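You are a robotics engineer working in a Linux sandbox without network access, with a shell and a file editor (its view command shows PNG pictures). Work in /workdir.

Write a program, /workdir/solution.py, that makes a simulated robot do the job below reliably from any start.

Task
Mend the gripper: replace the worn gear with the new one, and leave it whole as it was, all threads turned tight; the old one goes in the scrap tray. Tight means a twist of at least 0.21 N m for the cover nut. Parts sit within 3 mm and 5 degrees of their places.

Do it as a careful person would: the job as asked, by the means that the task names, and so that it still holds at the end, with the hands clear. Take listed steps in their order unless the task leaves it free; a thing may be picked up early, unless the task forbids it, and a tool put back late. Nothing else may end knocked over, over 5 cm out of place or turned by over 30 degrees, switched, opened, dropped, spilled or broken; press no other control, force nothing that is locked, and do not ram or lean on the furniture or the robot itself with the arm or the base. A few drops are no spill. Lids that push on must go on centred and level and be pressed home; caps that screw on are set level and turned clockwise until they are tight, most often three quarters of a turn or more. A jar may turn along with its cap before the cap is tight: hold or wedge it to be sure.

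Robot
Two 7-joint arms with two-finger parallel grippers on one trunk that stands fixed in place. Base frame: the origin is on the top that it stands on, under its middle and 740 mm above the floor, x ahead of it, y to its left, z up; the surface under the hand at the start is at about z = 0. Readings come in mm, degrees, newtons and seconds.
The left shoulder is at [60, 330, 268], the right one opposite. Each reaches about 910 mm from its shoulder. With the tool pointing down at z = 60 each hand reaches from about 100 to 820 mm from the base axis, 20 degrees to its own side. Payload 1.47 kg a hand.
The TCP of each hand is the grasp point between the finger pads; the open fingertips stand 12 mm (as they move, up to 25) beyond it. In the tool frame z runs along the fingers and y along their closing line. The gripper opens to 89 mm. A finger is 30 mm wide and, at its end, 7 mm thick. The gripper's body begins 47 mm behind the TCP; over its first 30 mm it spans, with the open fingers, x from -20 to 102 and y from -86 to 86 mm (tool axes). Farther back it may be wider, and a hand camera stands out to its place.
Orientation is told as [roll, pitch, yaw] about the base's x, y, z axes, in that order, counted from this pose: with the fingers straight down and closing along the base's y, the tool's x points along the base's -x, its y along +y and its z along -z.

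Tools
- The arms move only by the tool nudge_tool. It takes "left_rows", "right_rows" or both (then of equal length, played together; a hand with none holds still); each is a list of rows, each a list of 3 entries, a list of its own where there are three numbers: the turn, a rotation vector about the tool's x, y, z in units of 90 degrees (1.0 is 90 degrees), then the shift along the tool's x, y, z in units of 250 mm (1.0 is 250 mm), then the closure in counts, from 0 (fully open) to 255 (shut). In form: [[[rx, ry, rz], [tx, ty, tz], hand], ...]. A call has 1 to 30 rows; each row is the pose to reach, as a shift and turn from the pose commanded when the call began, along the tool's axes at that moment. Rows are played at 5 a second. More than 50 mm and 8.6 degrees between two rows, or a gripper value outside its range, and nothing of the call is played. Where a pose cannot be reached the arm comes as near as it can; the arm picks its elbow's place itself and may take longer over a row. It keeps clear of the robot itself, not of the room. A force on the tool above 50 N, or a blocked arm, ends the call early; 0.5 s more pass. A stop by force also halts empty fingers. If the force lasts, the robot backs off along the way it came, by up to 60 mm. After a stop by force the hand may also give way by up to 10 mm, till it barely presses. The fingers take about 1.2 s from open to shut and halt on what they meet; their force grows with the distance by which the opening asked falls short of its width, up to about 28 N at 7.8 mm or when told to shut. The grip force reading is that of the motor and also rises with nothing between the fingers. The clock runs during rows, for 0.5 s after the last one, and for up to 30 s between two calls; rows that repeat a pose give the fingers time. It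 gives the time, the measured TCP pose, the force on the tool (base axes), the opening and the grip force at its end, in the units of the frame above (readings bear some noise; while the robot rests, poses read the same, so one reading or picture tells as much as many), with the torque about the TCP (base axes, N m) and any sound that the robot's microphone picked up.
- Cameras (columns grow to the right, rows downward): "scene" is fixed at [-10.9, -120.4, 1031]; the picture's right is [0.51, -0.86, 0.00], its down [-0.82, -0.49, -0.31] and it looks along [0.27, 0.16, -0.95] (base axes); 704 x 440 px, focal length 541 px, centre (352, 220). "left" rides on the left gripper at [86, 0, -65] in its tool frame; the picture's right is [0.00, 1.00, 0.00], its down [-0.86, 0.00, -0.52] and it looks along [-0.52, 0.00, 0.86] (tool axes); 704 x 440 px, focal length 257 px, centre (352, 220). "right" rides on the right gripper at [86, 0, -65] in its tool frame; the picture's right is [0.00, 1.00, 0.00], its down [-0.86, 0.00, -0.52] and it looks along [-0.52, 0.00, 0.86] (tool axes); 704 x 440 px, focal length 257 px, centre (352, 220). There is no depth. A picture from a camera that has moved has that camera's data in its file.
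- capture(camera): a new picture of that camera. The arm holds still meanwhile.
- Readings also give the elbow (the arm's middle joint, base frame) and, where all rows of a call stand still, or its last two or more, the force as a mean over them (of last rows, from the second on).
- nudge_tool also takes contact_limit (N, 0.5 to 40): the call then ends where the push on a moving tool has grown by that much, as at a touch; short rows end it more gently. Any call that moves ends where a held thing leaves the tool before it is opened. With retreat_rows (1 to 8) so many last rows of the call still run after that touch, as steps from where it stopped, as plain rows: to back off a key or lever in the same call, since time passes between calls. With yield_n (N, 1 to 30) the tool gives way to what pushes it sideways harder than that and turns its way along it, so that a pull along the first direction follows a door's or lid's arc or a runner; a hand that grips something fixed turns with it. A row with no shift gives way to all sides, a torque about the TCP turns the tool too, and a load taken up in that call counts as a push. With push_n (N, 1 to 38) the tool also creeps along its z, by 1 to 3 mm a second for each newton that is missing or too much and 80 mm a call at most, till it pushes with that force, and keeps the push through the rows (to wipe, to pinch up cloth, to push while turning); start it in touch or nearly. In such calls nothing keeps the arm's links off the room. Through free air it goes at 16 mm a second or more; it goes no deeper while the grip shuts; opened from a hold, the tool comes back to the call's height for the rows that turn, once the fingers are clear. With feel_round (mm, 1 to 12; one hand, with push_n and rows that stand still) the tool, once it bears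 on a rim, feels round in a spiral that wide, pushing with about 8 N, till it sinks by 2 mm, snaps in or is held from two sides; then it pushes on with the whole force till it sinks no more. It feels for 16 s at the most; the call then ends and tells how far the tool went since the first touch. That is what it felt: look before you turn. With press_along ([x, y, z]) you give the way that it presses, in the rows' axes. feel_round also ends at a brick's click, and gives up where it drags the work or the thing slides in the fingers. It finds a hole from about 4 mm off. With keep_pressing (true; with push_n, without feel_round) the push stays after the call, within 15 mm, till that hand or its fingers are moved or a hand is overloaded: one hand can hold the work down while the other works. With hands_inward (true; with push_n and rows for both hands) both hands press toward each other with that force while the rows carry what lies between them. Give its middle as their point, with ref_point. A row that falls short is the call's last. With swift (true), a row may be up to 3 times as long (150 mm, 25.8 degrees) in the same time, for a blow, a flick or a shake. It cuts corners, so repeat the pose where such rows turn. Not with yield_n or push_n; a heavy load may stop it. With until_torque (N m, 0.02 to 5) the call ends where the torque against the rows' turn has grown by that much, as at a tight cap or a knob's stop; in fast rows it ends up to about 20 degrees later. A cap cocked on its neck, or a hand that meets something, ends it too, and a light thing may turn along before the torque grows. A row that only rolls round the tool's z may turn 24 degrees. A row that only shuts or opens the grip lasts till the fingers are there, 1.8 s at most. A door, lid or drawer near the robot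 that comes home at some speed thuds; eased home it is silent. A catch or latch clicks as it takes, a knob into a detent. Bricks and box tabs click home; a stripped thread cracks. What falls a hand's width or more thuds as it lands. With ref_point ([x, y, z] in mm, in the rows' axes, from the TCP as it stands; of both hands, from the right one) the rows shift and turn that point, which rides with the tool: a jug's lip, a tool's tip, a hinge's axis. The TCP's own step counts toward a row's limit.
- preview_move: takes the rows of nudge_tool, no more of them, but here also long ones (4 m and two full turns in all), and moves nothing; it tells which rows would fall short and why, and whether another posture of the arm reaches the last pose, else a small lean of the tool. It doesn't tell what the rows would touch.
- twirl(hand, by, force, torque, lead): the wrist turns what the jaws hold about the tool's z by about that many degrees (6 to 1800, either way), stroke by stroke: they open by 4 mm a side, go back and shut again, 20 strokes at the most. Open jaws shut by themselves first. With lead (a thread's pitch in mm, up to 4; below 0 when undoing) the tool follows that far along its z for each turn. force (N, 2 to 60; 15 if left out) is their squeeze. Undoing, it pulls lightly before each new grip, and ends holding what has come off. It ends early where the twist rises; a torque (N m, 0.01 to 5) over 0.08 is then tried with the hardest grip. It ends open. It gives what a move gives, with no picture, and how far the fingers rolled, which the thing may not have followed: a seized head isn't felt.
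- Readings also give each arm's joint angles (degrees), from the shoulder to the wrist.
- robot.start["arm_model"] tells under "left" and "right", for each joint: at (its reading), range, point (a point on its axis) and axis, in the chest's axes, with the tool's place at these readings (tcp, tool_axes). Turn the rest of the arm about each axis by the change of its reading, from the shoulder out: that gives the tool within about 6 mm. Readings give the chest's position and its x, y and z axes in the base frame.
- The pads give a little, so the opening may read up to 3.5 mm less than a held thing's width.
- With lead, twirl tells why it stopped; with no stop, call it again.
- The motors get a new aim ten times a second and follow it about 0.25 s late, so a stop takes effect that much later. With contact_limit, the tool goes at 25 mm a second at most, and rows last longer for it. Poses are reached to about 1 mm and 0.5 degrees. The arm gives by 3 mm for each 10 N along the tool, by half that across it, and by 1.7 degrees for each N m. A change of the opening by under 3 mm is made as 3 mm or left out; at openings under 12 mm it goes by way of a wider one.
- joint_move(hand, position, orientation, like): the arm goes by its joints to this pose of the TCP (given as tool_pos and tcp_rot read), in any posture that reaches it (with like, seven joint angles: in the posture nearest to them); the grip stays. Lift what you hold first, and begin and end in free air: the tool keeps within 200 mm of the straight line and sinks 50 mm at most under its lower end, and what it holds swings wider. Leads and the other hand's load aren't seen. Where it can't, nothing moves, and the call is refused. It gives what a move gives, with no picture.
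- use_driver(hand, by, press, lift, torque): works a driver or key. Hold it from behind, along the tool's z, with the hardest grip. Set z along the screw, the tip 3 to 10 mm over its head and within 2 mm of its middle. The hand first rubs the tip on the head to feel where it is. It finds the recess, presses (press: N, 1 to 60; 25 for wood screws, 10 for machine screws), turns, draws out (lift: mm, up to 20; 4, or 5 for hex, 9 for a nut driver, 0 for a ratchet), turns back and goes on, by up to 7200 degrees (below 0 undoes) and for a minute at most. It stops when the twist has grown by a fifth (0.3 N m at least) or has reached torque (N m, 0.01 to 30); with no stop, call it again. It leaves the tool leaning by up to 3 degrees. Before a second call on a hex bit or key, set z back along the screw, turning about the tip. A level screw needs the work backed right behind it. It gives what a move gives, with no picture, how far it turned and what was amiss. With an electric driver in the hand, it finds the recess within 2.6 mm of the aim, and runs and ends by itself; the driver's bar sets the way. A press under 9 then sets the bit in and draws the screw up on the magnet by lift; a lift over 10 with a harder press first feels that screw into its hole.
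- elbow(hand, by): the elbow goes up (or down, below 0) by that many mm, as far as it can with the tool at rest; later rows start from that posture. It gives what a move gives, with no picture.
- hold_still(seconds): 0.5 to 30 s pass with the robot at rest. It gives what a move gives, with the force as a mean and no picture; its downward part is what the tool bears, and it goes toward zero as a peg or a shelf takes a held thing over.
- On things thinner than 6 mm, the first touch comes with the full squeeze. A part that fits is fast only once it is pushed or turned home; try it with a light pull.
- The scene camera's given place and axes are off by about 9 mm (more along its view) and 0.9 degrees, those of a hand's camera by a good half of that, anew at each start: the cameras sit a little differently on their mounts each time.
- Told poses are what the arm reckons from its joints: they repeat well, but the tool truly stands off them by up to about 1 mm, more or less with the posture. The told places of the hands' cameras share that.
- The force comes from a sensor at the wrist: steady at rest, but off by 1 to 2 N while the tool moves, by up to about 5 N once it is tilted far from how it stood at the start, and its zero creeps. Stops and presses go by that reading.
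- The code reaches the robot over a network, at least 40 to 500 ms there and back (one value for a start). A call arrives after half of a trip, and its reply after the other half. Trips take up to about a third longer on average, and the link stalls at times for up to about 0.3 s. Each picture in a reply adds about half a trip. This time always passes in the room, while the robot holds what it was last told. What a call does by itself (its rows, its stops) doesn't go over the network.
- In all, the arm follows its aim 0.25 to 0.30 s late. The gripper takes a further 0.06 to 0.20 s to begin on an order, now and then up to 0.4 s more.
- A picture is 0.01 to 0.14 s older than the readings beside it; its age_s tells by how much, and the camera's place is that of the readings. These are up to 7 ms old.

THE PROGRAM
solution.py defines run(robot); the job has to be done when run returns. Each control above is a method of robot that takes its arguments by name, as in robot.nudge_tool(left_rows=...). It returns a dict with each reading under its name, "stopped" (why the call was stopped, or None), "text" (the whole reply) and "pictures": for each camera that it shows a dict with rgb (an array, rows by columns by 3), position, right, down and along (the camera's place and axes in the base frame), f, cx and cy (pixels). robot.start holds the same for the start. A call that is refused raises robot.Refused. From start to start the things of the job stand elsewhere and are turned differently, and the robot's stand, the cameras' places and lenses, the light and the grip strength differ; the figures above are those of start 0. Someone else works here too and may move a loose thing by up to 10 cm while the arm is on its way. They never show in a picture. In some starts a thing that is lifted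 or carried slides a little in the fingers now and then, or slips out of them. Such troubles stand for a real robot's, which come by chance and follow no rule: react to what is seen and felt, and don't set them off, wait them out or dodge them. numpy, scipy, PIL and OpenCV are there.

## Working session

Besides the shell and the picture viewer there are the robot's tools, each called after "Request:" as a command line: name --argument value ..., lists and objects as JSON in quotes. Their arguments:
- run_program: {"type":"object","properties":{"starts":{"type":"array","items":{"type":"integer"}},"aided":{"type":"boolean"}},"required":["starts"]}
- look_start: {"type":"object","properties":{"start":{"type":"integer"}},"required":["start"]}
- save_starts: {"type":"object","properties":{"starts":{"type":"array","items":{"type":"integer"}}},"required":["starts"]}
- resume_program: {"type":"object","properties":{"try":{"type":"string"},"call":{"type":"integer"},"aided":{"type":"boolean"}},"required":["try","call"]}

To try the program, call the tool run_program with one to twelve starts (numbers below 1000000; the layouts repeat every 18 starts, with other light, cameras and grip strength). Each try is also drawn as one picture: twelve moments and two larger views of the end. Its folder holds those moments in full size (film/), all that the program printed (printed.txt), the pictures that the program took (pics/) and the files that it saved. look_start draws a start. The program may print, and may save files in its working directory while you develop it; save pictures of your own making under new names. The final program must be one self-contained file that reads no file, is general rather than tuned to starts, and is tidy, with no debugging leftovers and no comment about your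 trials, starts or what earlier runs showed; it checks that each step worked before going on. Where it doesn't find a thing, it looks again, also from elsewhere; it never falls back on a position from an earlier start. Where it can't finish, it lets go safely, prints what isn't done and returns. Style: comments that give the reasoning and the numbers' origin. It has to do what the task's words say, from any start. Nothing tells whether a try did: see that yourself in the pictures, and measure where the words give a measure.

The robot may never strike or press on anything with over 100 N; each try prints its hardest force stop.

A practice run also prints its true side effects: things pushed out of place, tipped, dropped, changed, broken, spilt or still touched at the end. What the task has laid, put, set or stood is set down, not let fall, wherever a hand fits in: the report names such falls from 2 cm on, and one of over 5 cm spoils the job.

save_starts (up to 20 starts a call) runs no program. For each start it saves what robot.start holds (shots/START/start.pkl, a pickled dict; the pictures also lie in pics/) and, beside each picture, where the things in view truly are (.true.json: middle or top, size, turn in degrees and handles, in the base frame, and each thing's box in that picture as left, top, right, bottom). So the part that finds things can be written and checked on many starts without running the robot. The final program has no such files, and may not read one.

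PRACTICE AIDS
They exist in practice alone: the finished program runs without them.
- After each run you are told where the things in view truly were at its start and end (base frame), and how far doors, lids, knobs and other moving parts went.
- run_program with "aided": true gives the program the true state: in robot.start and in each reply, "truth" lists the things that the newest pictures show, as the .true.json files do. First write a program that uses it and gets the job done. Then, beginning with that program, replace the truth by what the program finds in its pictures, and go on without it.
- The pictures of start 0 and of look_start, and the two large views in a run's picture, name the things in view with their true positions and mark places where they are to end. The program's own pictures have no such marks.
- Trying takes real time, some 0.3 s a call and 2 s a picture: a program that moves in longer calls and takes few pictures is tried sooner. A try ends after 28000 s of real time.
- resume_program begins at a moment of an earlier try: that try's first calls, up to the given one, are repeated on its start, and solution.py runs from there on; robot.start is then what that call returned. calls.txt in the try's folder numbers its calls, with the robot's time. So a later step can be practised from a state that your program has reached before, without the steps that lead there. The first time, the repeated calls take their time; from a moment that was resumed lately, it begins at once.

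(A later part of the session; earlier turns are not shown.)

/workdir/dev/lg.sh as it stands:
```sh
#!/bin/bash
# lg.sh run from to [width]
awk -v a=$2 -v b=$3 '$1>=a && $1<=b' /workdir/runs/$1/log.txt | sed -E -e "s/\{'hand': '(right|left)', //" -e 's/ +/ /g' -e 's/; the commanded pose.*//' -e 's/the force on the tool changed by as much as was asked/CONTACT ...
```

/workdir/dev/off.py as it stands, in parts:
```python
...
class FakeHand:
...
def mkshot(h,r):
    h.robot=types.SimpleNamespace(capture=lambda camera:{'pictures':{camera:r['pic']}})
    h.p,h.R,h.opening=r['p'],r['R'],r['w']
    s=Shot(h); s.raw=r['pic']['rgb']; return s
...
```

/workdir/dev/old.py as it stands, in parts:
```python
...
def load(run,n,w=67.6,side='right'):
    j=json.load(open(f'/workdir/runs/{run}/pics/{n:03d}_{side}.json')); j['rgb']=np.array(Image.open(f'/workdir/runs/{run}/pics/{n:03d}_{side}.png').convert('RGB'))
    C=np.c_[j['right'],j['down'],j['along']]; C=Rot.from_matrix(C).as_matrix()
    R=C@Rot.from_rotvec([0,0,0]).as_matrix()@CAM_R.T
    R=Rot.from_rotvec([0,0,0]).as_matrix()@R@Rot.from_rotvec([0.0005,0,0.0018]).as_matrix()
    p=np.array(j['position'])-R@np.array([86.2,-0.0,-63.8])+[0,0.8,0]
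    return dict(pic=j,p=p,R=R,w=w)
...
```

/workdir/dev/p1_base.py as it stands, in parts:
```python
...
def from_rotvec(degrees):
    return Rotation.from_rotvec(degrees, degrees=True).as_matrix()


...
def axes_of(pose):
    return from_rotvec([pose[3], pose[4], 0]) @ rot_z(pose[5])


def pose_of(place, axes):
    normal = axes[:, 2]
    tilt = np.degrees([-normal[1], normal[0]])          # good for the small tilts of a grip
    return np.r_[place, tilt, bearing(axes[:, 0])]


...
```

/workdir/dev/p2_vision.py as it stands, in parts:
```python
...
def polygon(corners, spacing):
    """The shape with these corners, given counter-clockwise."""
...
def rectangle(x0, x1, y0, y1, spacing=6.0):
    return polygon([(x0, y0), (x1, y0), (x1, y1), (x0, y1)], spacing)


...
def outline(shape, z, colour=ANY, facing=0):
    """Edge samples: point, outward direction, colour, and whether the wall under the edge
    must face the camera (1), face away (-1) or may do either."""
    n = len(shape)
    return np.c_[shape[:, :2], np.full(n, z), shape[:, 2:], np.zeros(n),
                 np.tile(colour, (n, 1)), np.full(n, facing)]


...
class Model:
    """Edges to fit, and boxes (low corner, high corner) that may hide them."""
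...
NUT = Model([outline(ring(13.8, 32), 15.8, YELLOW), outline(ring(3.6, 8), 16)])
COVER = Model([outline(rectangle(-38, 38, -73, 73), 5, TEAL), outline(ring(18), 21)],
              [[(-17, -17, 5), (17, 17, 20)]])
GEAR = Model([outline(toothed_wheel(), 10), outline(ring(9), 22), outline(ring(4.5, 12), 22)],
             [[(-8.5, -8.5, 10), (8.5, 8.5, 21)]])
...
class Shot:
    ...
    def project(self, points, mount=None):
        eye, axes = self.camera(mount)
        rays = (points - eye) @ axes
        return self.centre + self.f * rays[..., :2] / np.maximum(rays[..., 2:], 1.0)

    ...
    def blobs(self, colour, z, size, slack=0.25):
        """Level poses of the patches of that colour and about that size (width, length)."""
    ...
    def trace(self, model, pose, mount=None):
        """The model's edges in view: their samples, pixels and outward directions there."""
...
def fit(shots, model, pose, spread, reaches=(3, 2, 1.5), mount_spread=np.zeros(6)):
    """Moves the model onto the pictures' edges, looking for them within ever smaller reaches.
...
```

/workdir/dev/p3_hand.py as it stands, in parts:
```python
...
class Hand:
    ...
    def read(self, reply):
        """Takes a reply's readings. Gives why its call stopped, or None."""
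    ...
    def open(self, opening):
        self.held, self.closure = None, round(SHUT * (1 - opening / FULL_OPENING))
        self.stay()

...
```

```bash
cd /workdir; dev/lg.sh 016_start1 40 60 300; ls runs/016_start1 runs/016_start1/film; cat runs/016_start1/printed.txt; tail -8 runs/016_start1/calls.txt | cut -c1-300
```

```text
 40 244.2 . nudge r 7r p [279.6, -30.0, 150.1] [0.1, 0.1, -126.4] w 47.6 F [0.3, -0.2, 0.0] Tz 0.0 q [28, -14, 25, 144, 8, 49, -6] 
 40 244.2 > reach_for (right,second nut,233.83) 
 41 245.3 . nudge r 2r p [279.8, -30.3, 150.0] [0.1, 0.1, -126.4] w 47.6 F [0.3, -0.3, 0.1] Tz 0.0 q [28, -14, 25, 144, 8, 49, -6] 
 42 246.6 . nudge r 3r p [278.6, -31.0, 113.2] [0.0, -0.2, -126.0] w 47.6 F [0.3, -0.1, 0.2] Tz 0.01 q [28, -9, 26, 147, 6, 42, -5] 
 43 248.6 . nudge r 7r {'contact_limit': 8} p [279.4, -30.3, 83.3] [0.1, -0.1, -126.0] w 47.6 F [0.3, -0.3, 0.0] Tz 0.01 q [27, -4, 27, 148, 3, 36, -2] 
 43 248.6 < reach_for True
 44 318.2 . twirl r 0r 'by': -1800, 'force': 40, 'lead': -1.0} p [278.3, -30.2, 85.4] [-0.6, -0.2, 23.4] w 41.6 F [0.4, 0.0, -0.2] Tz 0.01 q [35, -4, 19, 148, 1, 36, -150] fingers rolled: -870.0 | strokes: 6
 44 318.2 > centre_on_nut (second nut,62.00,57.42) 
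 45 323.5 . nudge r 23r p [279.1, -31.0, 85.9] [-0.2, 0.0, -126.0] w 41.6 F [0.3, -0.2, -0.2] Tz 0.01 q [28, -5, 26, 148, 4, 36, -3] 
 46 392.2 . twirl r 0r 'by': -1800, 'force': 40, 'lead': -1.0} p [278.5, -30.2, 88.8] [-0.5, -0.2, 23.9] w 42.0 F [0.4, -0.2, -0.2] Tz 0.01 q [36, -5, 18, 148, 2, 37, -151] fingers rolled: -870.0 | strokes: 6
 46 392.2 > centre_on_nut (second nut,62.00,59.83) 
 47 397.5 . nudge r 23r p [278.4, -30.2, 87.9] [0.0, 0.0, -125.9] w 42.0 F [0.2, -0.2, -0.1] Tz 0.01 q [28, -5, 27, 148, 4, 36, -3] 
 48 435.3 . twirl r 0r 'by': -1800, 'force': 40, 'lead': -1.0} p [278.4, -30.3, 93.8] [0.0, -0.1, 24.1] w 28.0 F [0.2, -0.2, -0.5] Tz 0.01 q [37, -6, 18, 148, 3, 38, -152] fingers rolled: -510.0 | strokes: 4 | stopped: it has come off its thread and is still held
 48 435.3 > note_grip (right,second nut,[278.4 -30.3 65.6 0. 0. 0. ]) 
 48 435.3 > lift_out (right,77.00) 
 49 437.0 . nudge r 5r {'contact_limit': 15} p [278.2, -30.9, 105.0] [0.0, -0.1, 24.1] w 28.0 F [0.0, -0.2, -0.7] Tz 0.01 q [37, -8, 17, 147, 3, 40, -153] 
 49 437.0 > check_grip (right) 
 50 437.0 TRUE new gear [153, 227, 11] z0 y8 t0; gripper cover [322, -74, 60] z50 y-45 t0; cover nut [277, -31, 85] z77 y43 t0; cover nut [420, -172, 8] z0 y-109 t0
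 50 437.0 fit (shot50) ['NUT'] [279.74 -30.13 76.54 -0.56 0.62 -0. ] d [ 1.54 0.77 -0.26 -0.56 0.62 0. ] sup 0.75 
 50 437.0 < check_grip shot50
 50 437.0 > lay_down (right) 
 50 437.0 > free_spot (second nut,right,0.00) 
 50 437.0 < free_spot [224. 22.]
 50 437.0 > carry (right,[224. 22.],245.03,0.00) 
 51 438.4 . nudge r 2r p [278.4, -30.9, 112.6] [0.0, -0.1, 24.1] w 28.0 F [0.1, 0.0, -0.6] Tz 0.0 q [37, -9, 17, 147, 4, 41, -153] 
 52 443.3 . nudge r 21r p [224.4, 21.7, 112.2] [0.0, 0.0, -114.7] w 28.0 F [0.1, -0.1, -0.7] Tz 0.01 q [31, -6, 34, 143, 5, 42, -4] 
 52 443.3 > lower (right,0) 
 53 447.2 . nudge r 16r {'contact_limit': 5} p [224.4, 22.4, 40.3] [0.0, -0.1, -115.2] w 0.0 F [0.2, -0.2, 0.1] Tz 0.01 q [31, 8, 33, 146, -9, 28, 6] stop@16: CONTACT
 53 447.2 ! lower Dropped()
 53 447.2 ! lay_down Dropped()
 53 447.2 ! unscrew Dropped()
 53 447.2 ! mend Dropped()
runs/016_start1:
calls.txt
film
film.png
log.txt
pics
printed.txt
rec.pkl
solution.py

runs/016_start1/film:
00_0s.png
01_6s.png
02_17s.png
03_24s.png
04_30s.png
05_105s.png
06_179s.png
07_235s.png
08_249s.png
09_318s.png
10_435s.png
11_447s.png
Not done: Dropped()
calls 53 t 447.2
46 392.2 s twirl
47 397.5 s nudge_tool
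48 435.3 s twirl
49 437.0 s nudge_tool
50 437.1 s capture
51 438.4 s nudge_tool
52 443.3 s nudge_tool
53 447.2 s nudge_tool
```

```bash
cd /workdir; cat dev/off.py; cat dev/mont.py; cat dev/last.sh; nproc; free -g | head -2; ls shots | head -30; cat start0/pics/000_scene.json | head -30; ls shots/0 shots/0/pics
```

```text
# offline helpers
import sys,pickle,json,glob,types,time
import numpy as np
src=open('/workdir/dev/p1_base.py').read()+open('/workdir/dev/p2_vision.py').read()
exec(src)
np.set_printoptions(precision=2,suppress=True,linewidth=200)
import math
a_=math.asin(0.517)
class FakeHand:
    def __init__(s,side):
        s.side=side; s.mount=np.zeros(6); s.table_tint=None; s.camera_place=np.array([86.3,0,-64.5])
        s.camera_axes=np.array([[0,1,0],[-math.cos(a_),0,-math.sin(a_)],[-math.sin(a_),0,math.cos(a_)]]).T
def mkshot(h,r):
    h.robot=types.SimpleNamespace(capture=lambda camera:{'pictures':{camera:r['pic']}})
    h.p,h.R,h.opening=r['p'],r['R'],r['w']
    s=Shot(h); s.raw=r['pic']['rgb']; return s
def draw(s,items,sc=2,crop=None):
    im=cv2.resize(s.raw,None,fx=sc,fy=sc,interpolation=cv2.INTER_CUBIC)
    for model,pose in items:
        e,px,_=s.trace(model,pose)
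        for p in px: cv2.circle(im,tuple(((p+.5)*sc-.5).round().astype(int)),1,(255,0,255),-1)
    if crop is not None:
        c=((s.project(np.array(crop[0],float))+.5)*sc).astype(int); h=crop[1]
        im=cv2.getRectSubPix(im,(2*h,2*h),(float(c[0]),float(c[1])))
    return im
def mont(ims,cols,out='/tmp/m.png'):
    h=max(i.shape[0] for i in ims); w=max(i.shape[1] for i in ims)
    W=np.zeros((h*((len(ims)+cols-1)//cols),w*cols,3),np.uint8)
    for k,i in enumerate(ims): W[h*(k//cols):h*(k//cols)+i.shape[0],w*(k%cols):w*(k%cols)+i.shape[1]]=i
    cv2.imwrite(out,W[...,::-1])
import sys
from PIL import Image
# usage: mont.py out cols scale [crop l,t,r,b or -] files...
out,cols,sc,crop=sys.argv[1],int(sys.argv[2]),float(sys.argv[3]),sys.argv[4]
ims=[Image.open(f).convert('RGB') for f in sys.argv[5:]]
if crop!='-': ims=[i.crop(tuple(map(int,crop.split(',')))) for i in ims]
ims=[i.resize((int(i.width*sc),int(i.height*sc)),Image.BICUBIC) for i in ims]
w=max(i.width for i in ims);h=max(i.height for i in ims)
W=Image.new('RGB',(w*cols,h*((len(ims)+cols-1)//cols)))
for k,i in enumerate(ims): W.paste(i,(w*(k%cols),h*(k//cols)))
W.save(out)
#!/bin/bash
# prints printed.txt of all runs of the newest call
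cd /workdir/runs; n=$(ls | sort | tail -1 | cut -d_ -f1); for d in $(ls -d ${n}_* | sort -V); do echo "== $d"; cat $d/printed.txt | cut -c1-${1:-200}; done
2
               total        used        free      shared  buff/cache   available
Mem:               3           0           3           0           0           3
0
1
10
11
12
13
14
15
16
17
2
3
4
5
6
7
8
9
{"position": [-10.9, -120.4, 1031.0], "right": [0.5112, -0.8595, 0.0], "down": [-0.8166, -0.4856, -0.3121], "along": [0.2682, 0.1595, -0.9501], "f": 540.7, "cx": 352.0, "cy": 220.0, "age_s": 0.028}shots/0:
pics
start.pkl

shots/0/pics:
000_left.json
000_left.png
000_left.true.json
000_right.json
000_right.png
000_right.true.json
000_scene.json
000_scene.png
000_scene.true.json
```

View /workdir/runs/016_start16/film.png

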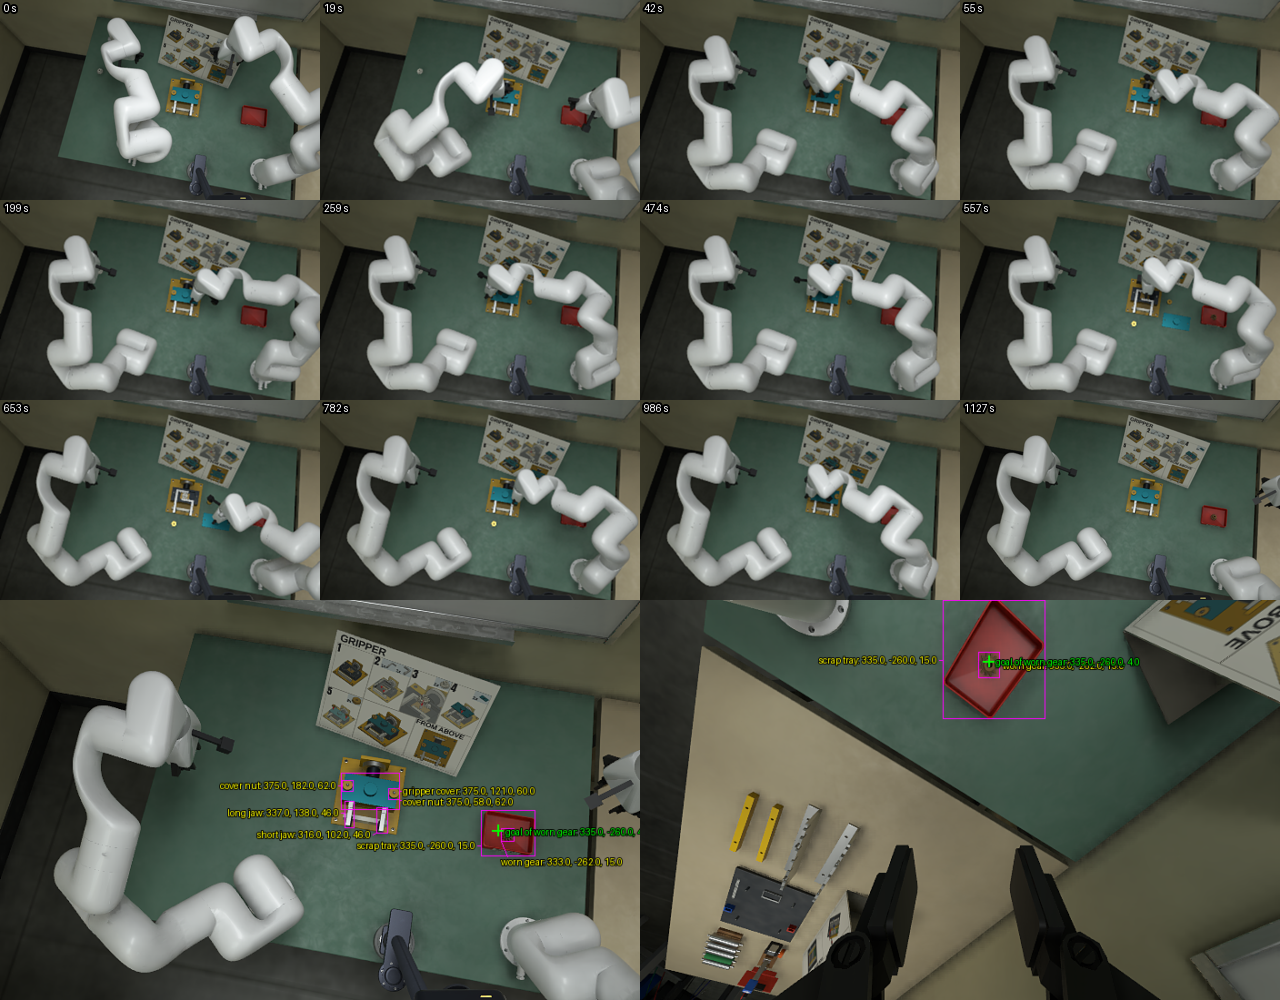

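```bash
cd /workdir; ls runs/016_start16/pics | grep png | tr '\n' ' '; python3 - <<'E'
import pickle
r=pickle.load(open('/workdir/runs/016_start16/rec.pkl','rb'))
for i,x in enumerate(r): print(i,x['n'],x['side'],x['ctx'][1:],x['p'],x['held'] and x['held'][0])
print(r[12]['truth'][:3])
E
```

```text
000_left.png 000_right.png 000_scene.png 010_left.png 011_right.png 015_right.png 017_right.png 020_right.png 023_right.png 026_right.png 028_right.png 048_right.png 074_right.png 088_right.png 103_right.png 109_right.png 118_right.png 123_left.png 125_left.png 127_left.png 129_left.png 135_left.png 147_right.png 152_right.png 155_right.png 163_right.png 169_right.png 172_right.png 180_right.png 185_right.png 189_right.png 215_right.png 220_right.png 224_right.png 0 7 left ['survey'] [260.2 189.9 380. ] None
1 8 right ['survey'] [ 260.1 -190.2  379.7] None
2 11 right ['calibrate'] [375.1 121.7 219.9] None
3 13 right ['calibrate'] [374.8  60.7 124.7] None
4 15 right ['calibrate'] [376.1 184.5 125.5] None
5 18 right ['calibrate'] [375.2  31.9 149.3] None
6 20 right ['calibrate'] [375.7 184.  150.5] None
7 22 right ['calibrate'] [375.5 122.4 124.8] None
8 36 right ['unscrew', 'check_grip'] [375.1  58.4 105.4] first nut
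9 57 right ['unscrew', 'check_grip'] [373.6 181.8 105. ] second nut
10 70 right ['take_off', 'grip', 'check_grip'] [375.2 120.6  81.7] cover
11 84 right ['scrap_worn_gear', 'take_off', 'grip', 'check_grip'] [374.8 120.1  76.2] worn gear
12 90 right ['scrap_worn_gear', 'find'] [ 337.  -262.2  114.7] worn gear
13 98 right ['mesh_phase'] [374.6 120.4 170. ] None
14 103 left ['fit_part', 'pick', 'bring_near', 'calibrate'] [374.6 121.3 198.6] None
15 105 left ['fit_part', 'pick', 'bring_near', 'calibrate'] [373.8 120.3 140.5] None
16 107 left ['fit_part', 'pick', 'bring_near', 'calibrate'] [375.1 119.9 140.2] None
17 109 left ['fit_part', 'pick', 'bring_near', 'find'] [451.8 626.7 115.5] None
18 114 left ['fit_part', 'pick', 'bring_near', 'grip', 'check_grip'] [445.6 615.4  37.8] new gear
19 125 right ['fit_part', 'pick', 'find'] [220.3  91.3 114.7] None
20 130 right ['fit_part', 'pick', 'grip', 'check_grip'] [219.8  89.6  36.9] new gear
21 133 right ['fit_part', 'insert', 'check_grip'] [374.9 120.2 121.2] new gear
22 141 right ['fit_part', 'pick', 'find'] [274.5 -68.7 114.7] None
23 146 right ['fit_part', 'pick', 'grip', 'check_grip'] [273.5 -69.1  32. ] cover
24 149 right ['fit_part', 'insert', 'check_grip'] [375.4 120.7 115.2] cover
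25 157 right ['screw_on', 'fit_part', 'pick', 'find'] [374.2 -18.  115.2] None
26 162 right ['screw_on', 'fit_part', 'pick', 'grip', 'check_grip'] [374.  -17.5  28.3] first nut
27 165 right ['screw_on', 'fit_part', 'insert', 'check_grip'] [374.6  58.8 112.2] first nut
28 189 right ['screw_on', 'fit_part', 'pick', 'find'] [219.4 152.9 114.3] None
29 194 right ['screw_on', 'fit_part', 'pick', 'grip', 'check_grip'] [220.  152.8  28.1] second nut
30 197 right ['screw_on', 'fit_part', 'insert', 'check_grip'] [374.3 182.4 111.9] second nut
[{'name': 'short jaw', 'centre': [316.0, 102.0, 46.0], 'size': [67.0, 92.0, 20.0], 'yaw': -90.0, 'tilt': 0, 'foot_top_z': [36.0, 56.0]}, {'name': 'long jaw', 'centre': [336.0, 137.0, 46.0], 'size': [67.0, 133.0, 20.0], 'yaw': -90.0, 'tilt': 0, 'foot_top_z': [36.0, 56.0]}, {'name': 'new gear', 'centre': [446.0, 615.0, 11.0], 'size': [35.0, 35.0, 22.0], 'yaw': -159.0, 'tilt': 0, 'foot_top_z': [0.0, 22.0]}]
```

```bash
cd /workdir/runs/016_start16/pics; python3 /workdir/dev/mont.py /tmp/m.png 2 1 - 118_right.png 155_right.png 172_right.png 185_right.png 109_right.png 215_right.png
```

```text
(no output)
```

View /tmp/m.png

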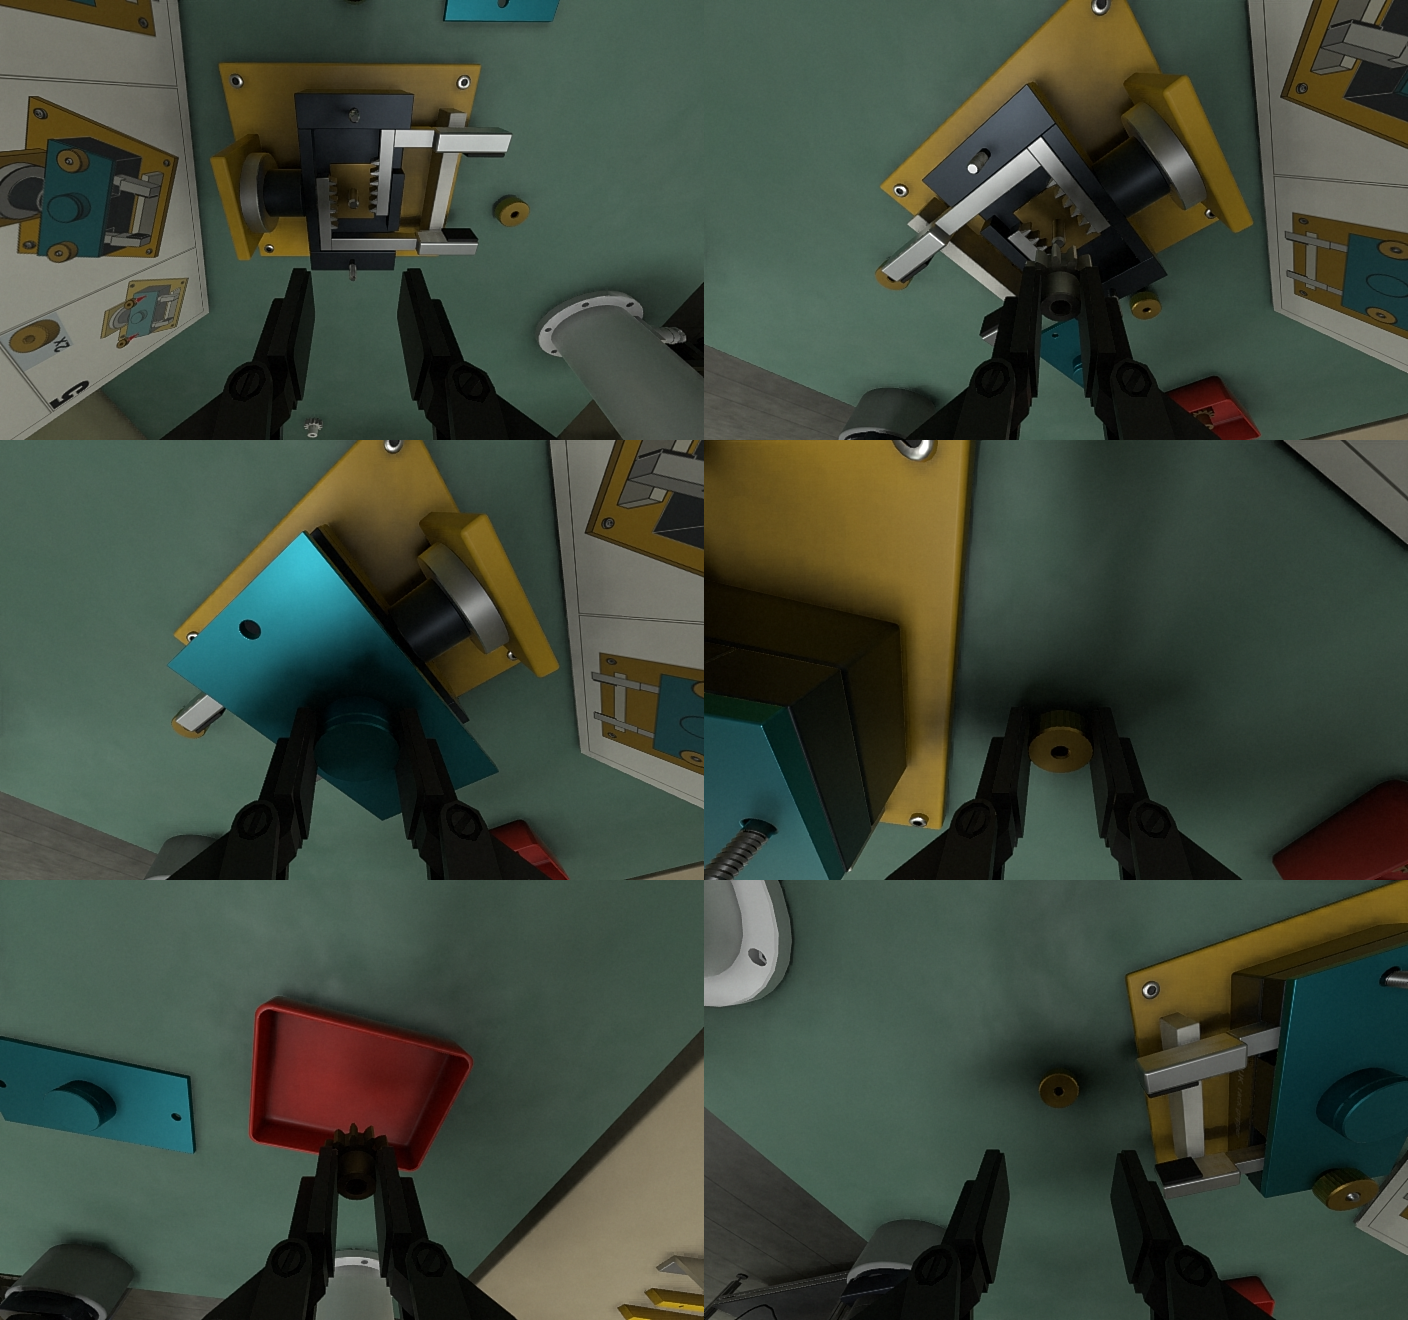

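```bash
cd /workdir; cat >> dev/off.py <<'E'
def load(run):
    d='/workdir/runs/'+run
    rec=pickle.load(open(d+'/rec.pkl','rb'))
    files=sorted(f for f in glob.glob(d+'/pics/*.png') if '/000_' not in f)
    out=[]
    for r,f in zip(rec,files):
        r['pic']['rgb']=cv2.imread(f)[...,::-1].copy(); r['file']=f
        h=FakeHand(r['side']); h.mount=r['mount']; h.table_tint=r['tint']; h.camera_place,h.camera_axes=r['cam']
        s=mkshot(h,r); s.r=r; out.append(s)
    return out
def true(s,name): return [t for t in (s.r['truth'] or []) if t['name']==name]
E
grep -h "^  53 " runs/016_start1/log.txt | head -1 | cut -c150-600
cat > /tmp/a.py <<'E'
exec(open('/workdir/dev/off.py').read())
M={'cover':COVER,'worn gear':GEAR,'new gear':GEAR,'first nut':NUT,'second nut':NUT}
for run in ('016_start0','016_start16'):
    ref=None
    for s in load(run):
        r=s.r
        if not r['held']: continue
        name,(pl,ax)=r['held']; m=M[name]
        pose=pose_of(s.p+s.R@pl,s.R@ax)
        e,px0,_=s.trace(m,pose)
        out=[]
        for spread in ((3,3,2,3,3,5),(3,3,0,0,0,3)):
            sp=np.array(spread,float); 
            if m is NUT: sp[5]=0
            p,_,sup=fit([s],m,pose,sp,(4,2,1.5))
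            px=s.project(e[:,:3]@axes_of(p).T+p[:3])
            out.append(f"sup {sup:.2f} mean d {(px-px0).mean(0)} rms {np.sqrt(((px-px0)**2).sum(1).mean()):.2f} tool {s.R.T@(p-pose)[:3]}")
        print(run[-2:],r['n'],name,r['ctx'][-2],len(e),' | '.join(out))
TR=Model([outline(rectangle(-50,50,-65,65),30,(1,-1,0))])
for run in ('016_start0','016_start16','016_start1','016_start13'):
    for s in load(run):
        for b in s.blobs('red',22,(100,130)):
            p,_,sup=fit([s],TR,b,(5,5,0,0,0,8),(9,4,2,1.5))
            print(run,s.r['n'],b[[0,1,5]],p[[0,1,5]],round(sup,2),[(t['centre'],t['size']) for t in true(s,'scrap tray')])
E
python3 /tmp/a.py
```

```text
 -9, 28, 6] stopped in row 16 (right hand): the force on the tool changed by as much as was asked; the commanded pose now lies on the row's line, as far along as the tool got
t0 33 first nut unscrew 36 sup 0.68 mean d [-0.7   1.06] rms 1.55 tool [-1.2  -0.35  0.99] | sup 0.56 mean d [-0.61 -0.2 ] rms 0.65 tool [ 0.13 -0.28  0.  ]
t0 56 second nut unscrew 34 sup 0.60 mean d [-1.4  -1.16] rms 1.89 tool [-0.06 -0.2   0.92] | sup 0.43 mean d [-1.46 -1.02] rms 1.79 tool [ 0.66 -0.65  0.  ]
t0 70 cover grip 76 sup 0.89 mean d [-0.67  0.81] rms 1.17 tool [-0.47 -0.31  0.05] | sup 0.87 mean d [-0.69  0.86] rms 1.19 tool [-0.47 -0.32 -0.  ]
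t0 84 worn gear grip 44 sup 0.57 mean d [-0.2   0.78] rms 0.85 tool [ 0.37  0.03 -0.89] | sup 0.55 mean d [-0.23  0.66] rms 0.71 tool [-0.42 -0.08 -0.  ]
t0 90 worn gear scrap_worn_gear 44 sup 0.66 mean d [-0.77  0.9 ] rms 1.27 tool [ 0.95 -0.09 -1.01] | sup 0.51 mean d [-0.83  1.13] rms 1.40 tool [-0.72 -0.42  0.  ]
t0 114 new gear grip 46 sup 0.60 mean d [-0.47  0.65] rms 1.04 tool [ 0.63  0.05 -1.41] | sup 0.50 mean d [0.11 1.06] rms 1.09 tool [-0.94  0.01  0.36]
t0 141 new gear grip 44 sup 0.59 mean d [0.68 0.59] rms 1.03 tool [ 1.07  0.12 -1.73] | sup 0.43 mean d [0.36 1.05] rms 1.12 tool [-0.69  0.18  0.08]
t0 156 new gear grip 44 sup 0.51 mean d [-0.43  1.51] rms 1.59 tool [ 0.05 -0.21 -0.47] | sup 0.42 mean d [-0.26  1.34] rms 1.37 tool [-0.86 -0.15  0.  ]
t0 159 new gear insert 44 sup 0.52 mean d [0.01 1.2 ] rms 1.24 tool [ 0.33 -0.15 -0.68] | sup 0.55 mean d [-0.06  1.13] rms 1.15 tool [-0.72 -0.01 -0.  ]
t0 172 cover grip 77 sup 0.93 mean d [-0.67  0.85] rms 1.28 tool [ 0.12 -0.24 -0.8 ] | sup 0.76 mean d [-1.08  0.04] rms 1.08 tool [-0.03 -0.51  0.  ]
t0 175 cover insert 77 sup 0.91 mean d [-0.58  0.66] rms 1.08 tool [ 0.19 -0.18 -0.7 ] | sup 0.74 mean d [-0.97 -0.03] rms 0.98 tool [ 0.01 -0.46 -0.  ]
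t0 189 first nut grip 36 sup 0.62 mean d [-0.45  0.58] rms 0.79 tool [-0.84 -0.16  0.1 ] | sup 0.53 mean d [-0.39  1.02] rms 1.10 tool [-0.66 -0.19  0.  ]
t0 192 first nut insert 36 sup 0.68 mean d [-0.91  0.86] rms 1.31 tool [-1.13 -0.15  0.59] | sup 0.54 mean d [-0.71  0.62] rms 0.95 tool [-0.4  -0.33  0.  ]
t0 220 second nut grip 34 sup 0.62 mean d [-0.09  1.1 ] rms 1.12 tool [-0.77  0.07 -0.15] | sup 0.52 mean d [0.32 1.5 ] rms 1.54 tool [-0.98  0.13 -0.  ]
t0 223 second nut insert 34 sup 0.65 mean d [-0.11  2.91] rms 3.05 tool [-1.93 -0.25  0.5 ] | sup 0.48 mean d [0.3  2.03] rms 2.07 tool [-1.33  0.12  0.  ]
16 36 first nut unscrew 36 sup 0.64 mean d [-1.57  0.89] rms 1.90 tool [-0.67 -0.19  0.25] | sup 0.56 mean d [-1.43  0.7 ] rms 1.60 tool [-0.43 -0.59  0.  ]
16 57 second nut unscrew 35 sup 0.65 mean d [ 0.2 -0.5] rms 0.96 tool [-0.9   0.19  1.37] | sup 0.56 mean d [ 0.62 -1.82] rms 1.93 tool [ 1.1   0.24 -0.  ]
16 70 cover grip 78 sup 0.90 mean d [-0.58  0.86] rms 1.12 tool [-0.28 -0.21 -0.18] | sup 0.90 mean d [-0.65  0.67] rms 1.03 tool [-0.34 -0.26  0.  ]
16 84 worn gear grip 45 sup 0.65 mean d [-0.51  0.32] rms 0.67 tool [ 0.8   0.03 -0.89] | sup 0.58 mean d [-0.66  0.24] rms 0.73 tool [-0.14 -0.33 -0.  ]
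16 90 worn gear scrap_worn_gear 45 sup 0.65 mean d [-0.15  0.58] rms 0.64 tool [ 0.67 -0.17 -0.8 ] | sup 0.56 mean d [-0.27  0.82] rms 0.87 tool [-0.49 -0.1   0.  ]
16 114 new gear grip 47 sup 0.52 mean d [-0.54  0.48] rms 0.78 tool [ 0.63 -0.05 -0.97] | sup 0.56 mean d [-0.48  0.81] rms 0.96 tool [-0.48 -0.25  0.  ]
16 130 new gear grip 45 sup 0.61 mean d [0.28 2.04] rms 2.09 tool [ 0.67 -0.06 -1.62] | sup 0.48 mean d [0.15 2.45] rms 2.46 tool [-1.47  0.1   0.  ]
16 133 new gear insert 45 sup 0.66 mean d [0.42 1.95] rms 2.01 tool [ 0.11 -0.02 -1.1 ] | sup 0.45 mean d [0.4  2.31] rms 2.36 tool [-1.37  0.14  0.  ]
16 146 cover grip 79 sup 0.90 mean d [-0.74  0.99] rms 1.34 tool [-0.12 -0.29 -0.49] | sup 0.81 mean d [-1.07  0.44] rms 1.17 tool [-0.23 -0.46  0.  ]
16 149 cover insert 79 sup 0.90 mean d [-0.57  0.92] rms 1.23 tool [-0.04 -0.21 -0.53] | sup 0.81 mean d [-0.93  0.35] rms 1.01 tool [-0.19 -0.4  -0.  ]
16 162 first nut grip 36 sup 0.66 mean d [-0.71  1.15] rms 1.40 tool [-1.06 -0.11  0.02] | sup 0.58 mean d [-0.77  1.47] rms 1.67 tool [-0.9  -0.31  0.  ]
16 165 first nut insert 36 sup 0.59 mean d [-0.14  1.  ] rms 1.03 tool [-1.03 -0.01  0.16] | sup 0.59 mean d [-0.21  1.15] rms 1.18 tool [-0.7  -0.08  0.  ]
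16 194 second nut grip 35 sup 0.69 mean d [-0.34  1.79] rms 1.84 tool [-1.02  0.01 -0.28] | sup 0.49 mean d [0.03 2.25] rms 2.26 tool [-1.37  0.04 -0.  ]
16 197 second nut insert 35 sup 0.62 mean d [-0.68  3.55] rms 3.73 tool [-1.93 -0.25  0.17] | sup 0.50 mean d [-1.13  2.66] rms 2.90 tool [-1.62 -0.45  0.  ]
016_start0 5 [ 330. -253.    0.] [ 328.76 -254.42   -0.43] 0.78 [([335.0, -260.0, 15.0], [130.0, 100.0, 30.0])]
016_start0 6 [ 345. -263.    0.] [ 343.78 -261.29    0.21] 0.82 [([335.0, -260.0, 15.0], [130.0, 100.0, 30.0])]
016_start0 9 [ 347. -233.    0.] [ 344.67 -226.45   -0.79] 0.67 [([335.0, -260.0, 15.0], [130.0, 100.0, 30.0])]
016_start0 13 [ 335. -200.   90.] [ 335. -200.   90.] 0.0 []
016_start0 16 [ 330. -256.  180.] [ 332.27 -257.48  180.7 ] 0.92 [([335.0, -260.0, 15.0], [130.0, 100.0, 30.0])]
016_start0 90 [ 333. -262.    0.] [ 335.53 -260.32   -0.15] 0.57 [([335.0, -260.0, 15.0], [130.0, 100.0, 30.0])]
016_start0 167 [ 335. -260.    0.] [ 334.84 -261.93   -0.19] 0.57 [([335.0, -260.0, 15.0], [130.0, 100.0, 30.0])]
016_start0 184 [ 333. -260.  180.] [ 334.56 -261.65  179.94] 0.86 [([335.0, -260.0, 15.0], [130.0, 100.0, 30.0])]
016_start0 189 [ 327.99 -210.42  138.69] [ 327.49 -210.99  137.9 ] 0.05 [([335.0, -260.0, 15.0], [130.0, 100.0, 30.0])]
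016_start16 7 [ 337. -262.    0.] [ 336.15 -263.31    1.06] 0.45 [([335.0, -260.0, 15.0], [130.0, 100.0, 30.0])]
016_start16 8 [ 342. -259.    0.] [ 342.03 -257.43   -0.43] 0.56 [([335.0, -260.0, 15.0], [130.0, 100.0, 30.0])]
016_start16 11 [ 358.1  -209.51   49.9 ] [ 352.33 -213.21   51.59] 0.04 [([335.0, -260.0, 15.0], [130.0, 100.0, 30.0])]
016_start16 90 [ 332. -262.    0.] [ 334.89 -260.05    0.  ] 0.79 [([335.0, -260.0, 15.0], [130.0, 100.0, 30.0])]
016_start16 146 [ 336. -230.    0.] [ 336. -230.    0.] 0.0 [([335.0, -260.0, 15.0], [130.0, 100.0, 30.0])]
016_start1 5 [ 551. -360.   45.] [ 554.37 -361.83   44.53] 0.87 []
016_start1 6 [ 565. -365.   45.] [ 564.4  -367.63   45.73] 0.64 []
016_start13 7 [ 189. -214.  180.] [ 189.31 -214.18  179.85] 0.45 [([185.0, -210.0, 15.0], [130.0, 100.0, 30.0])]
016_start13 14 [ 181. -137.   90.] [ 180.91 -121.57   90.41] 0.65 []
```

```bash
cd /workdir; cat > /tmp/a.py <<'E'
exec(open('/workdir/dev/off.py').read())
M={'cover':COVER,'worn gear':GEAR,'new gear':GEAR,'first nut':NUT,'second nut':NUT}
S=load('016_start0')+load('016_start16')
res={}
for s in S:
    r=s.r
    if not r['held']: continue
    name,(pl,ax)=r['held']; m=M[name]
    for d,pitch in [((0,0),0),((2,0),0),((-2,0),0),((3,0),0),((-3,0),0),((0,-2),0),((0,-3),0),((0,-6),0),((6,0),0),((-6,0),0),((3,-3),0),((6,-6),0),((10,0),0),((0,-10),0),((0,0),5),((0,0),-5),((0,0),12),((0,0),-12)]:
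        # believed pose = true pose moved back by the slide
        T=from_rotvec([0,pitch,0]); c=np.array([0,0,19.])
        pose=pose_of(s.p+s.R@(c+T@(pl-c)+(d[0],0,d[1])),s.R@T@ax)
        e,px0,_=s.trace(m,pose)
        sp=np.array((3,3,2,3,3,5),float)
        if m is NUT: sp[5]=0
        p,_,sup=fit([s],m,pose,sp,(6,3,2,1.5))
        px=s.project(e[:,:3]@axes_of(p).T+p[:3])
        res.setdefault((name.split()[-1],d,pitch),[]).append((np.sqrt(((px-px0)**2).sum(1).mean()),sup))
for k,v in sorted(res.items(),key=lambda kv:kv[0][0]):
    v=np.array(v); print(k,'rms %.1f..%.1f sup %.2f..%.2f'%(v[:,0].min(),v[:,0].max(),v[:,1].min(),v[:,1].max()),'flag %d/%d'%(((v[:,0]>4.5)|(v[:,1]<0.42)).sum(),len(v)))
T=[s for s in S if s.r['n'] in (90,167,184) and true(s,'scrap tray') and s.blobs('red',22,(100,130))]
for g in (-1,0,0.5,1,1.5):
  for z in (28,29,30):
    TR=Model([outline(np.vstack([polygon([(-50-g,-65-g),(50+g,-65-g),(50+g,65+g),(-50-g,65+g)],6)]),z,(1,-1,0))])
    TR.edges=TR.edges[(abs(TR.edges[:,0])<42)|(abs(TR.edges[:,1])<57)]
    o=[fit([s],TR,s.blobs('red',22,(100,130))[0],(5,5,0,0,0,8),(9,4,2,1.5)) for s in T]
    print(g,z,[(p[:2].round(1).tolist(),round(su,2)) for p,_,su in o])
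E
python3 /tmp/a.py | sed 's/np.float64//g'
```

```text
('cover', (0, 0), 0) rms 1.1..1.4 sup 0.87..0.95 flag 0/6
('cover', (2, 0), 0) rms 4.3..5.4 sup 0.84..0.93 flag 4/6
('cover', (-2, 0), 0) rms 3.0..3.5 sup 0.84..0.93 flag 0/6
('cover', (3, 0), 0) rms 6.2..7.5 sup 0.84..0.93 flag 6/6
('cover', (-3, 0), 0) rms 3.9..5.5 sup 0.73..0.92 flag 4/6
('cover', (0, -2), 0) rms 1.7..2.7 sup 0.85..0.95 flag 0/6
('cover', (0, -3), 0) rms 3.2..4.2 sup 0.85..0.95 flag 0/6
('cover', (0, -6), 0) rms 0.8..3.9 sup 0.49..0.53 flag 0/6
('cover', (6, 0), 0) rms 5.2..6.2 sup 0.34..0.46 flag 6/6
('cover', (-6, 0), 0) rms 5.1..9.8 sup 0.29..0.72 flag 6/6
('cover', (3, -3), 0) rms 4.1..5.6 sup 0.84..0.95 flag 4/6
('cover', (6, -6), 0) rms 3.3..9.6 sup 0.42..0.92 flag 5/6
('cover', (10, 0), 0) rms 3.3..12.0 sup 0.11..0.37 flag 6/6
('cover', (0, -10), 0) rms 2.0..5.1 sup 0.45..0.57 flag 2/6
('cover', (0, 0), 5) rms 4.6..5.3 sup 0.85..0.93 flag 6/6
('cover', (0, 0), -5) rms 4.8..5.6 sup 0.88..0.95 flag 6/6
('cover', (0, 0), 12) rms 9.5..11.9 sup 0.70..0.87 flag 6/6
('cover', (0, 0), -12) rms 5.9..7.9 sup 0.49..0.64 flag 6/6
('gear', (0, 0), 0) rms 0.6..2.1 sup 0.48..0.66 flag 0/11
('gear', (2, 0), 0) rms 3.8..5.4 sup 0.55..0.68 flag 2/11
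('gear', (-2, 0), 0) rms 1.4..3.0 sup 0.52..0.68 flag 0/11
('gear', (3, 0), 0) rms 0.9..5.9 sup 0.36..0.75 flag 9/11
('gear', (-3, 0), 0) rms 2.8..4.6 sup 0.51..0.62 flag 1/11
('gear', (0, -2), 0) rms 1.6..3.2 sup 0.56..0.67 flag 0/11
('gear', (0, -3), 0) rms 3.4..5.0 sup 0.45..0.69 flag 3/11
('gear', (0, -6), 0) rms 1.6..3.9 sup 0.23..0.44 flag 10/11
('gear', (6, 0), 0) rms 1.0..4.0 sup 0.25..0.47 flag 7/11
('gear', (-6, 0), 0) rms 0.9..4.0 sup 0.27..0.50 flag 6/11
('gear', (3, -3), 0) rms 0.6..1.8 sup 0.51..0.68 flag 0/11
('gear', (6, -6), 0) rms 1.1..2.5 sup 0.45..0.66 flag 0/11
('gear', (10, 0), 0) rms 0.4..4.0 sup 0.31..0.50 flag 9/11
('gear', (0, -10), 0) rms 1.6..4.7 sup 0.20..0.44 flag 10/11
('gear', (0, 0), 5) rms 0.6..1.8 sup 0.52..0.72 flag 0/11
('gear', (0, 0), -5) rms 0.6..3.1 sup 0.41..0.64 flag 1/11
('gear', (0, 0), 12) rms 1.2..2.2 sup 0.41..0.61 flag 1/11
('gear', (0, 0), -12) rms 0.5..3.8 sup 0.33..0.57 flag 3/11
('nut', (0, 0), 0) rms 0.8..3.7 sup 0.57..0.71 flag 0/12
('nut', (2, 0), 0) rms 2.7..7.2 sup 0.46..0.74 flag 6/12
('nut', (-2, 0), 0) rms 0.7..4.4 sup 0.59..0.74 flag 0/12
('nut', (3, 0), 0) rms 4.1..7.4 sup 0.46..0.67 flag 10/12
('nut', (-3, 0), 0) rms 1.5..5.7 sup 0.61..0.77 flag 2/12
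('nut', (0, -2), 0) rms 1.1..4.9 sup 0.50..0.74 flag 2/12
('nut', (0, -3), 0) rms 2.7..6.8 sup 0.51..0.68 flag 7/12
('nut', (0, -6), 0) rms 0.4..3.8 sup 0.09..0.19 flag 12/12
('nut', (6, 0), 0) rms 1.4..5.3 sup 0.19..0.35 flag 12/12
('nut', (-6, 0), 0) rms 0.2..8.1 sup 0.06..0.71 flag 12/12
('nut', (3, -3), 0) rms 0.4..3.3 sup 0.43..0.62 flag 0/12
('nut', (6, -6), 0) rms 0.9..4.7 sup 0.37..0.53 flag 7/12
('nut', (10, 0), 0) rms 0.9..5.1 sup 0.17..0.31 flag 12/12
('nut', (0, -10), 0) rms 2.6..5.7 sup 0.05..0.20 flag 12/12
('nut', (0, 0), 5) rms 1.0..3.2 sup 0.39..0.66 flag 1/12
('nut', (0, 0), -5) rms 1.8..3.4 sup 0.47..0.69 flag 0/12
('nut', (0, 0), 12) rms 1.2..3.7 sup 0.29..0.45 flag 11/12
('nut', (0, 0), -12) rms 1.2..5.2 sup 0.29..0.66 flag 4/12
-1 28 [([336.1, -258.8], (0.53)), ([336.5, -260.0], (0.48)), ([334.6, -263.0], (0.69)), ([335.4, -262.5], (0.52))]
-1 29 [([336.3, -259.0], (0.52)), ([336.2, -262.5], (0.52)), ([335.1, -261.7], (0.67)), ([335.6, -258.6], (0.54))]
-1 30 [([336.5, -259.2], (0.53)), ([335.9, -261.1], (0.52)), ([335.6, -260.6], (0.64)), ([335.9, -258.9], (0.54))]
0 28 [([335.1, -259.8], (0.55)), ([335.5, -263.0], (0.52)), ([333.5, -264.3], (0.62)), ([334.5, -259.3], (0.53))]
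0 29 [([335.3, -260.0], (0.53)), ([335.2, -260.0], (0.48)), ([334.1, -263.3], (0.83)), ([334.7, -259.7], (0.52))]
0 30 [([335.5, -260.3], (0.61)), ([334.8, -260.8], (0.58)), ([334.6, -261.6], (0.88)), ([334.9, -260.1], (0.87))]
0.5 28 [([334.6, -260.3], (0.53)), ([335.0, -260.0], (0.55)), ([333.1, -265.0], (0.83)), ([334.0, -259.9], (0.55))]
0.5 29 [([334.8, -260.6], (0.84)), ([334.7, -260.0], (0.55)), ([333.6, -263.2], (0.88)), ([334.2, -260.2], (0.9))]
0.5 30 [([335.1, -260.7], (0.92)), ([334.3, -260.0], (0.48)), ([334.1, -261.3], (0.85)), ([334.4, -260.3], (0.82))]
1 28 [([334.1, -260.9], (0.91)), ([334.5, -260.7], (0.55)), ([332.6, -264.9], (0.92)), ([333.4, -260.4], (0.91))]
1 29 [([334.4, -260.9], (0.91)), ([334.2, -264.4], (0.54)), ([333.1, -262.9], (0.85)), ([333.7, -260.5], (0.65))]
1 30 [([334.6, -261.2], (0.56)), ([333.8, -263.5], (0.54)), ([333.6, -260.7], (0.76)), ([333.9, -260.9], (0.56))]
1.5 28 [([333.7, -261.2], (0.79)), ([334.0, -260.0], (0.52)), ([332.1, -264.5], (0.76)), ([332.9, -260.7], (0.58))]
1.5 29 [([333.9, -261.5], (0.56)), ([333.7, -264.4], (0.5)), ([332.6, -262.4], (0.79)), ([333.1, -261.1], (0.56))]
1.5 30 [([334.0, -261.7], (0.55)), ([333.3, -263.6], (0.56)), ([333.1, -261.3], (0.57)), ([333.4, -261.4], (0.55))]
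```

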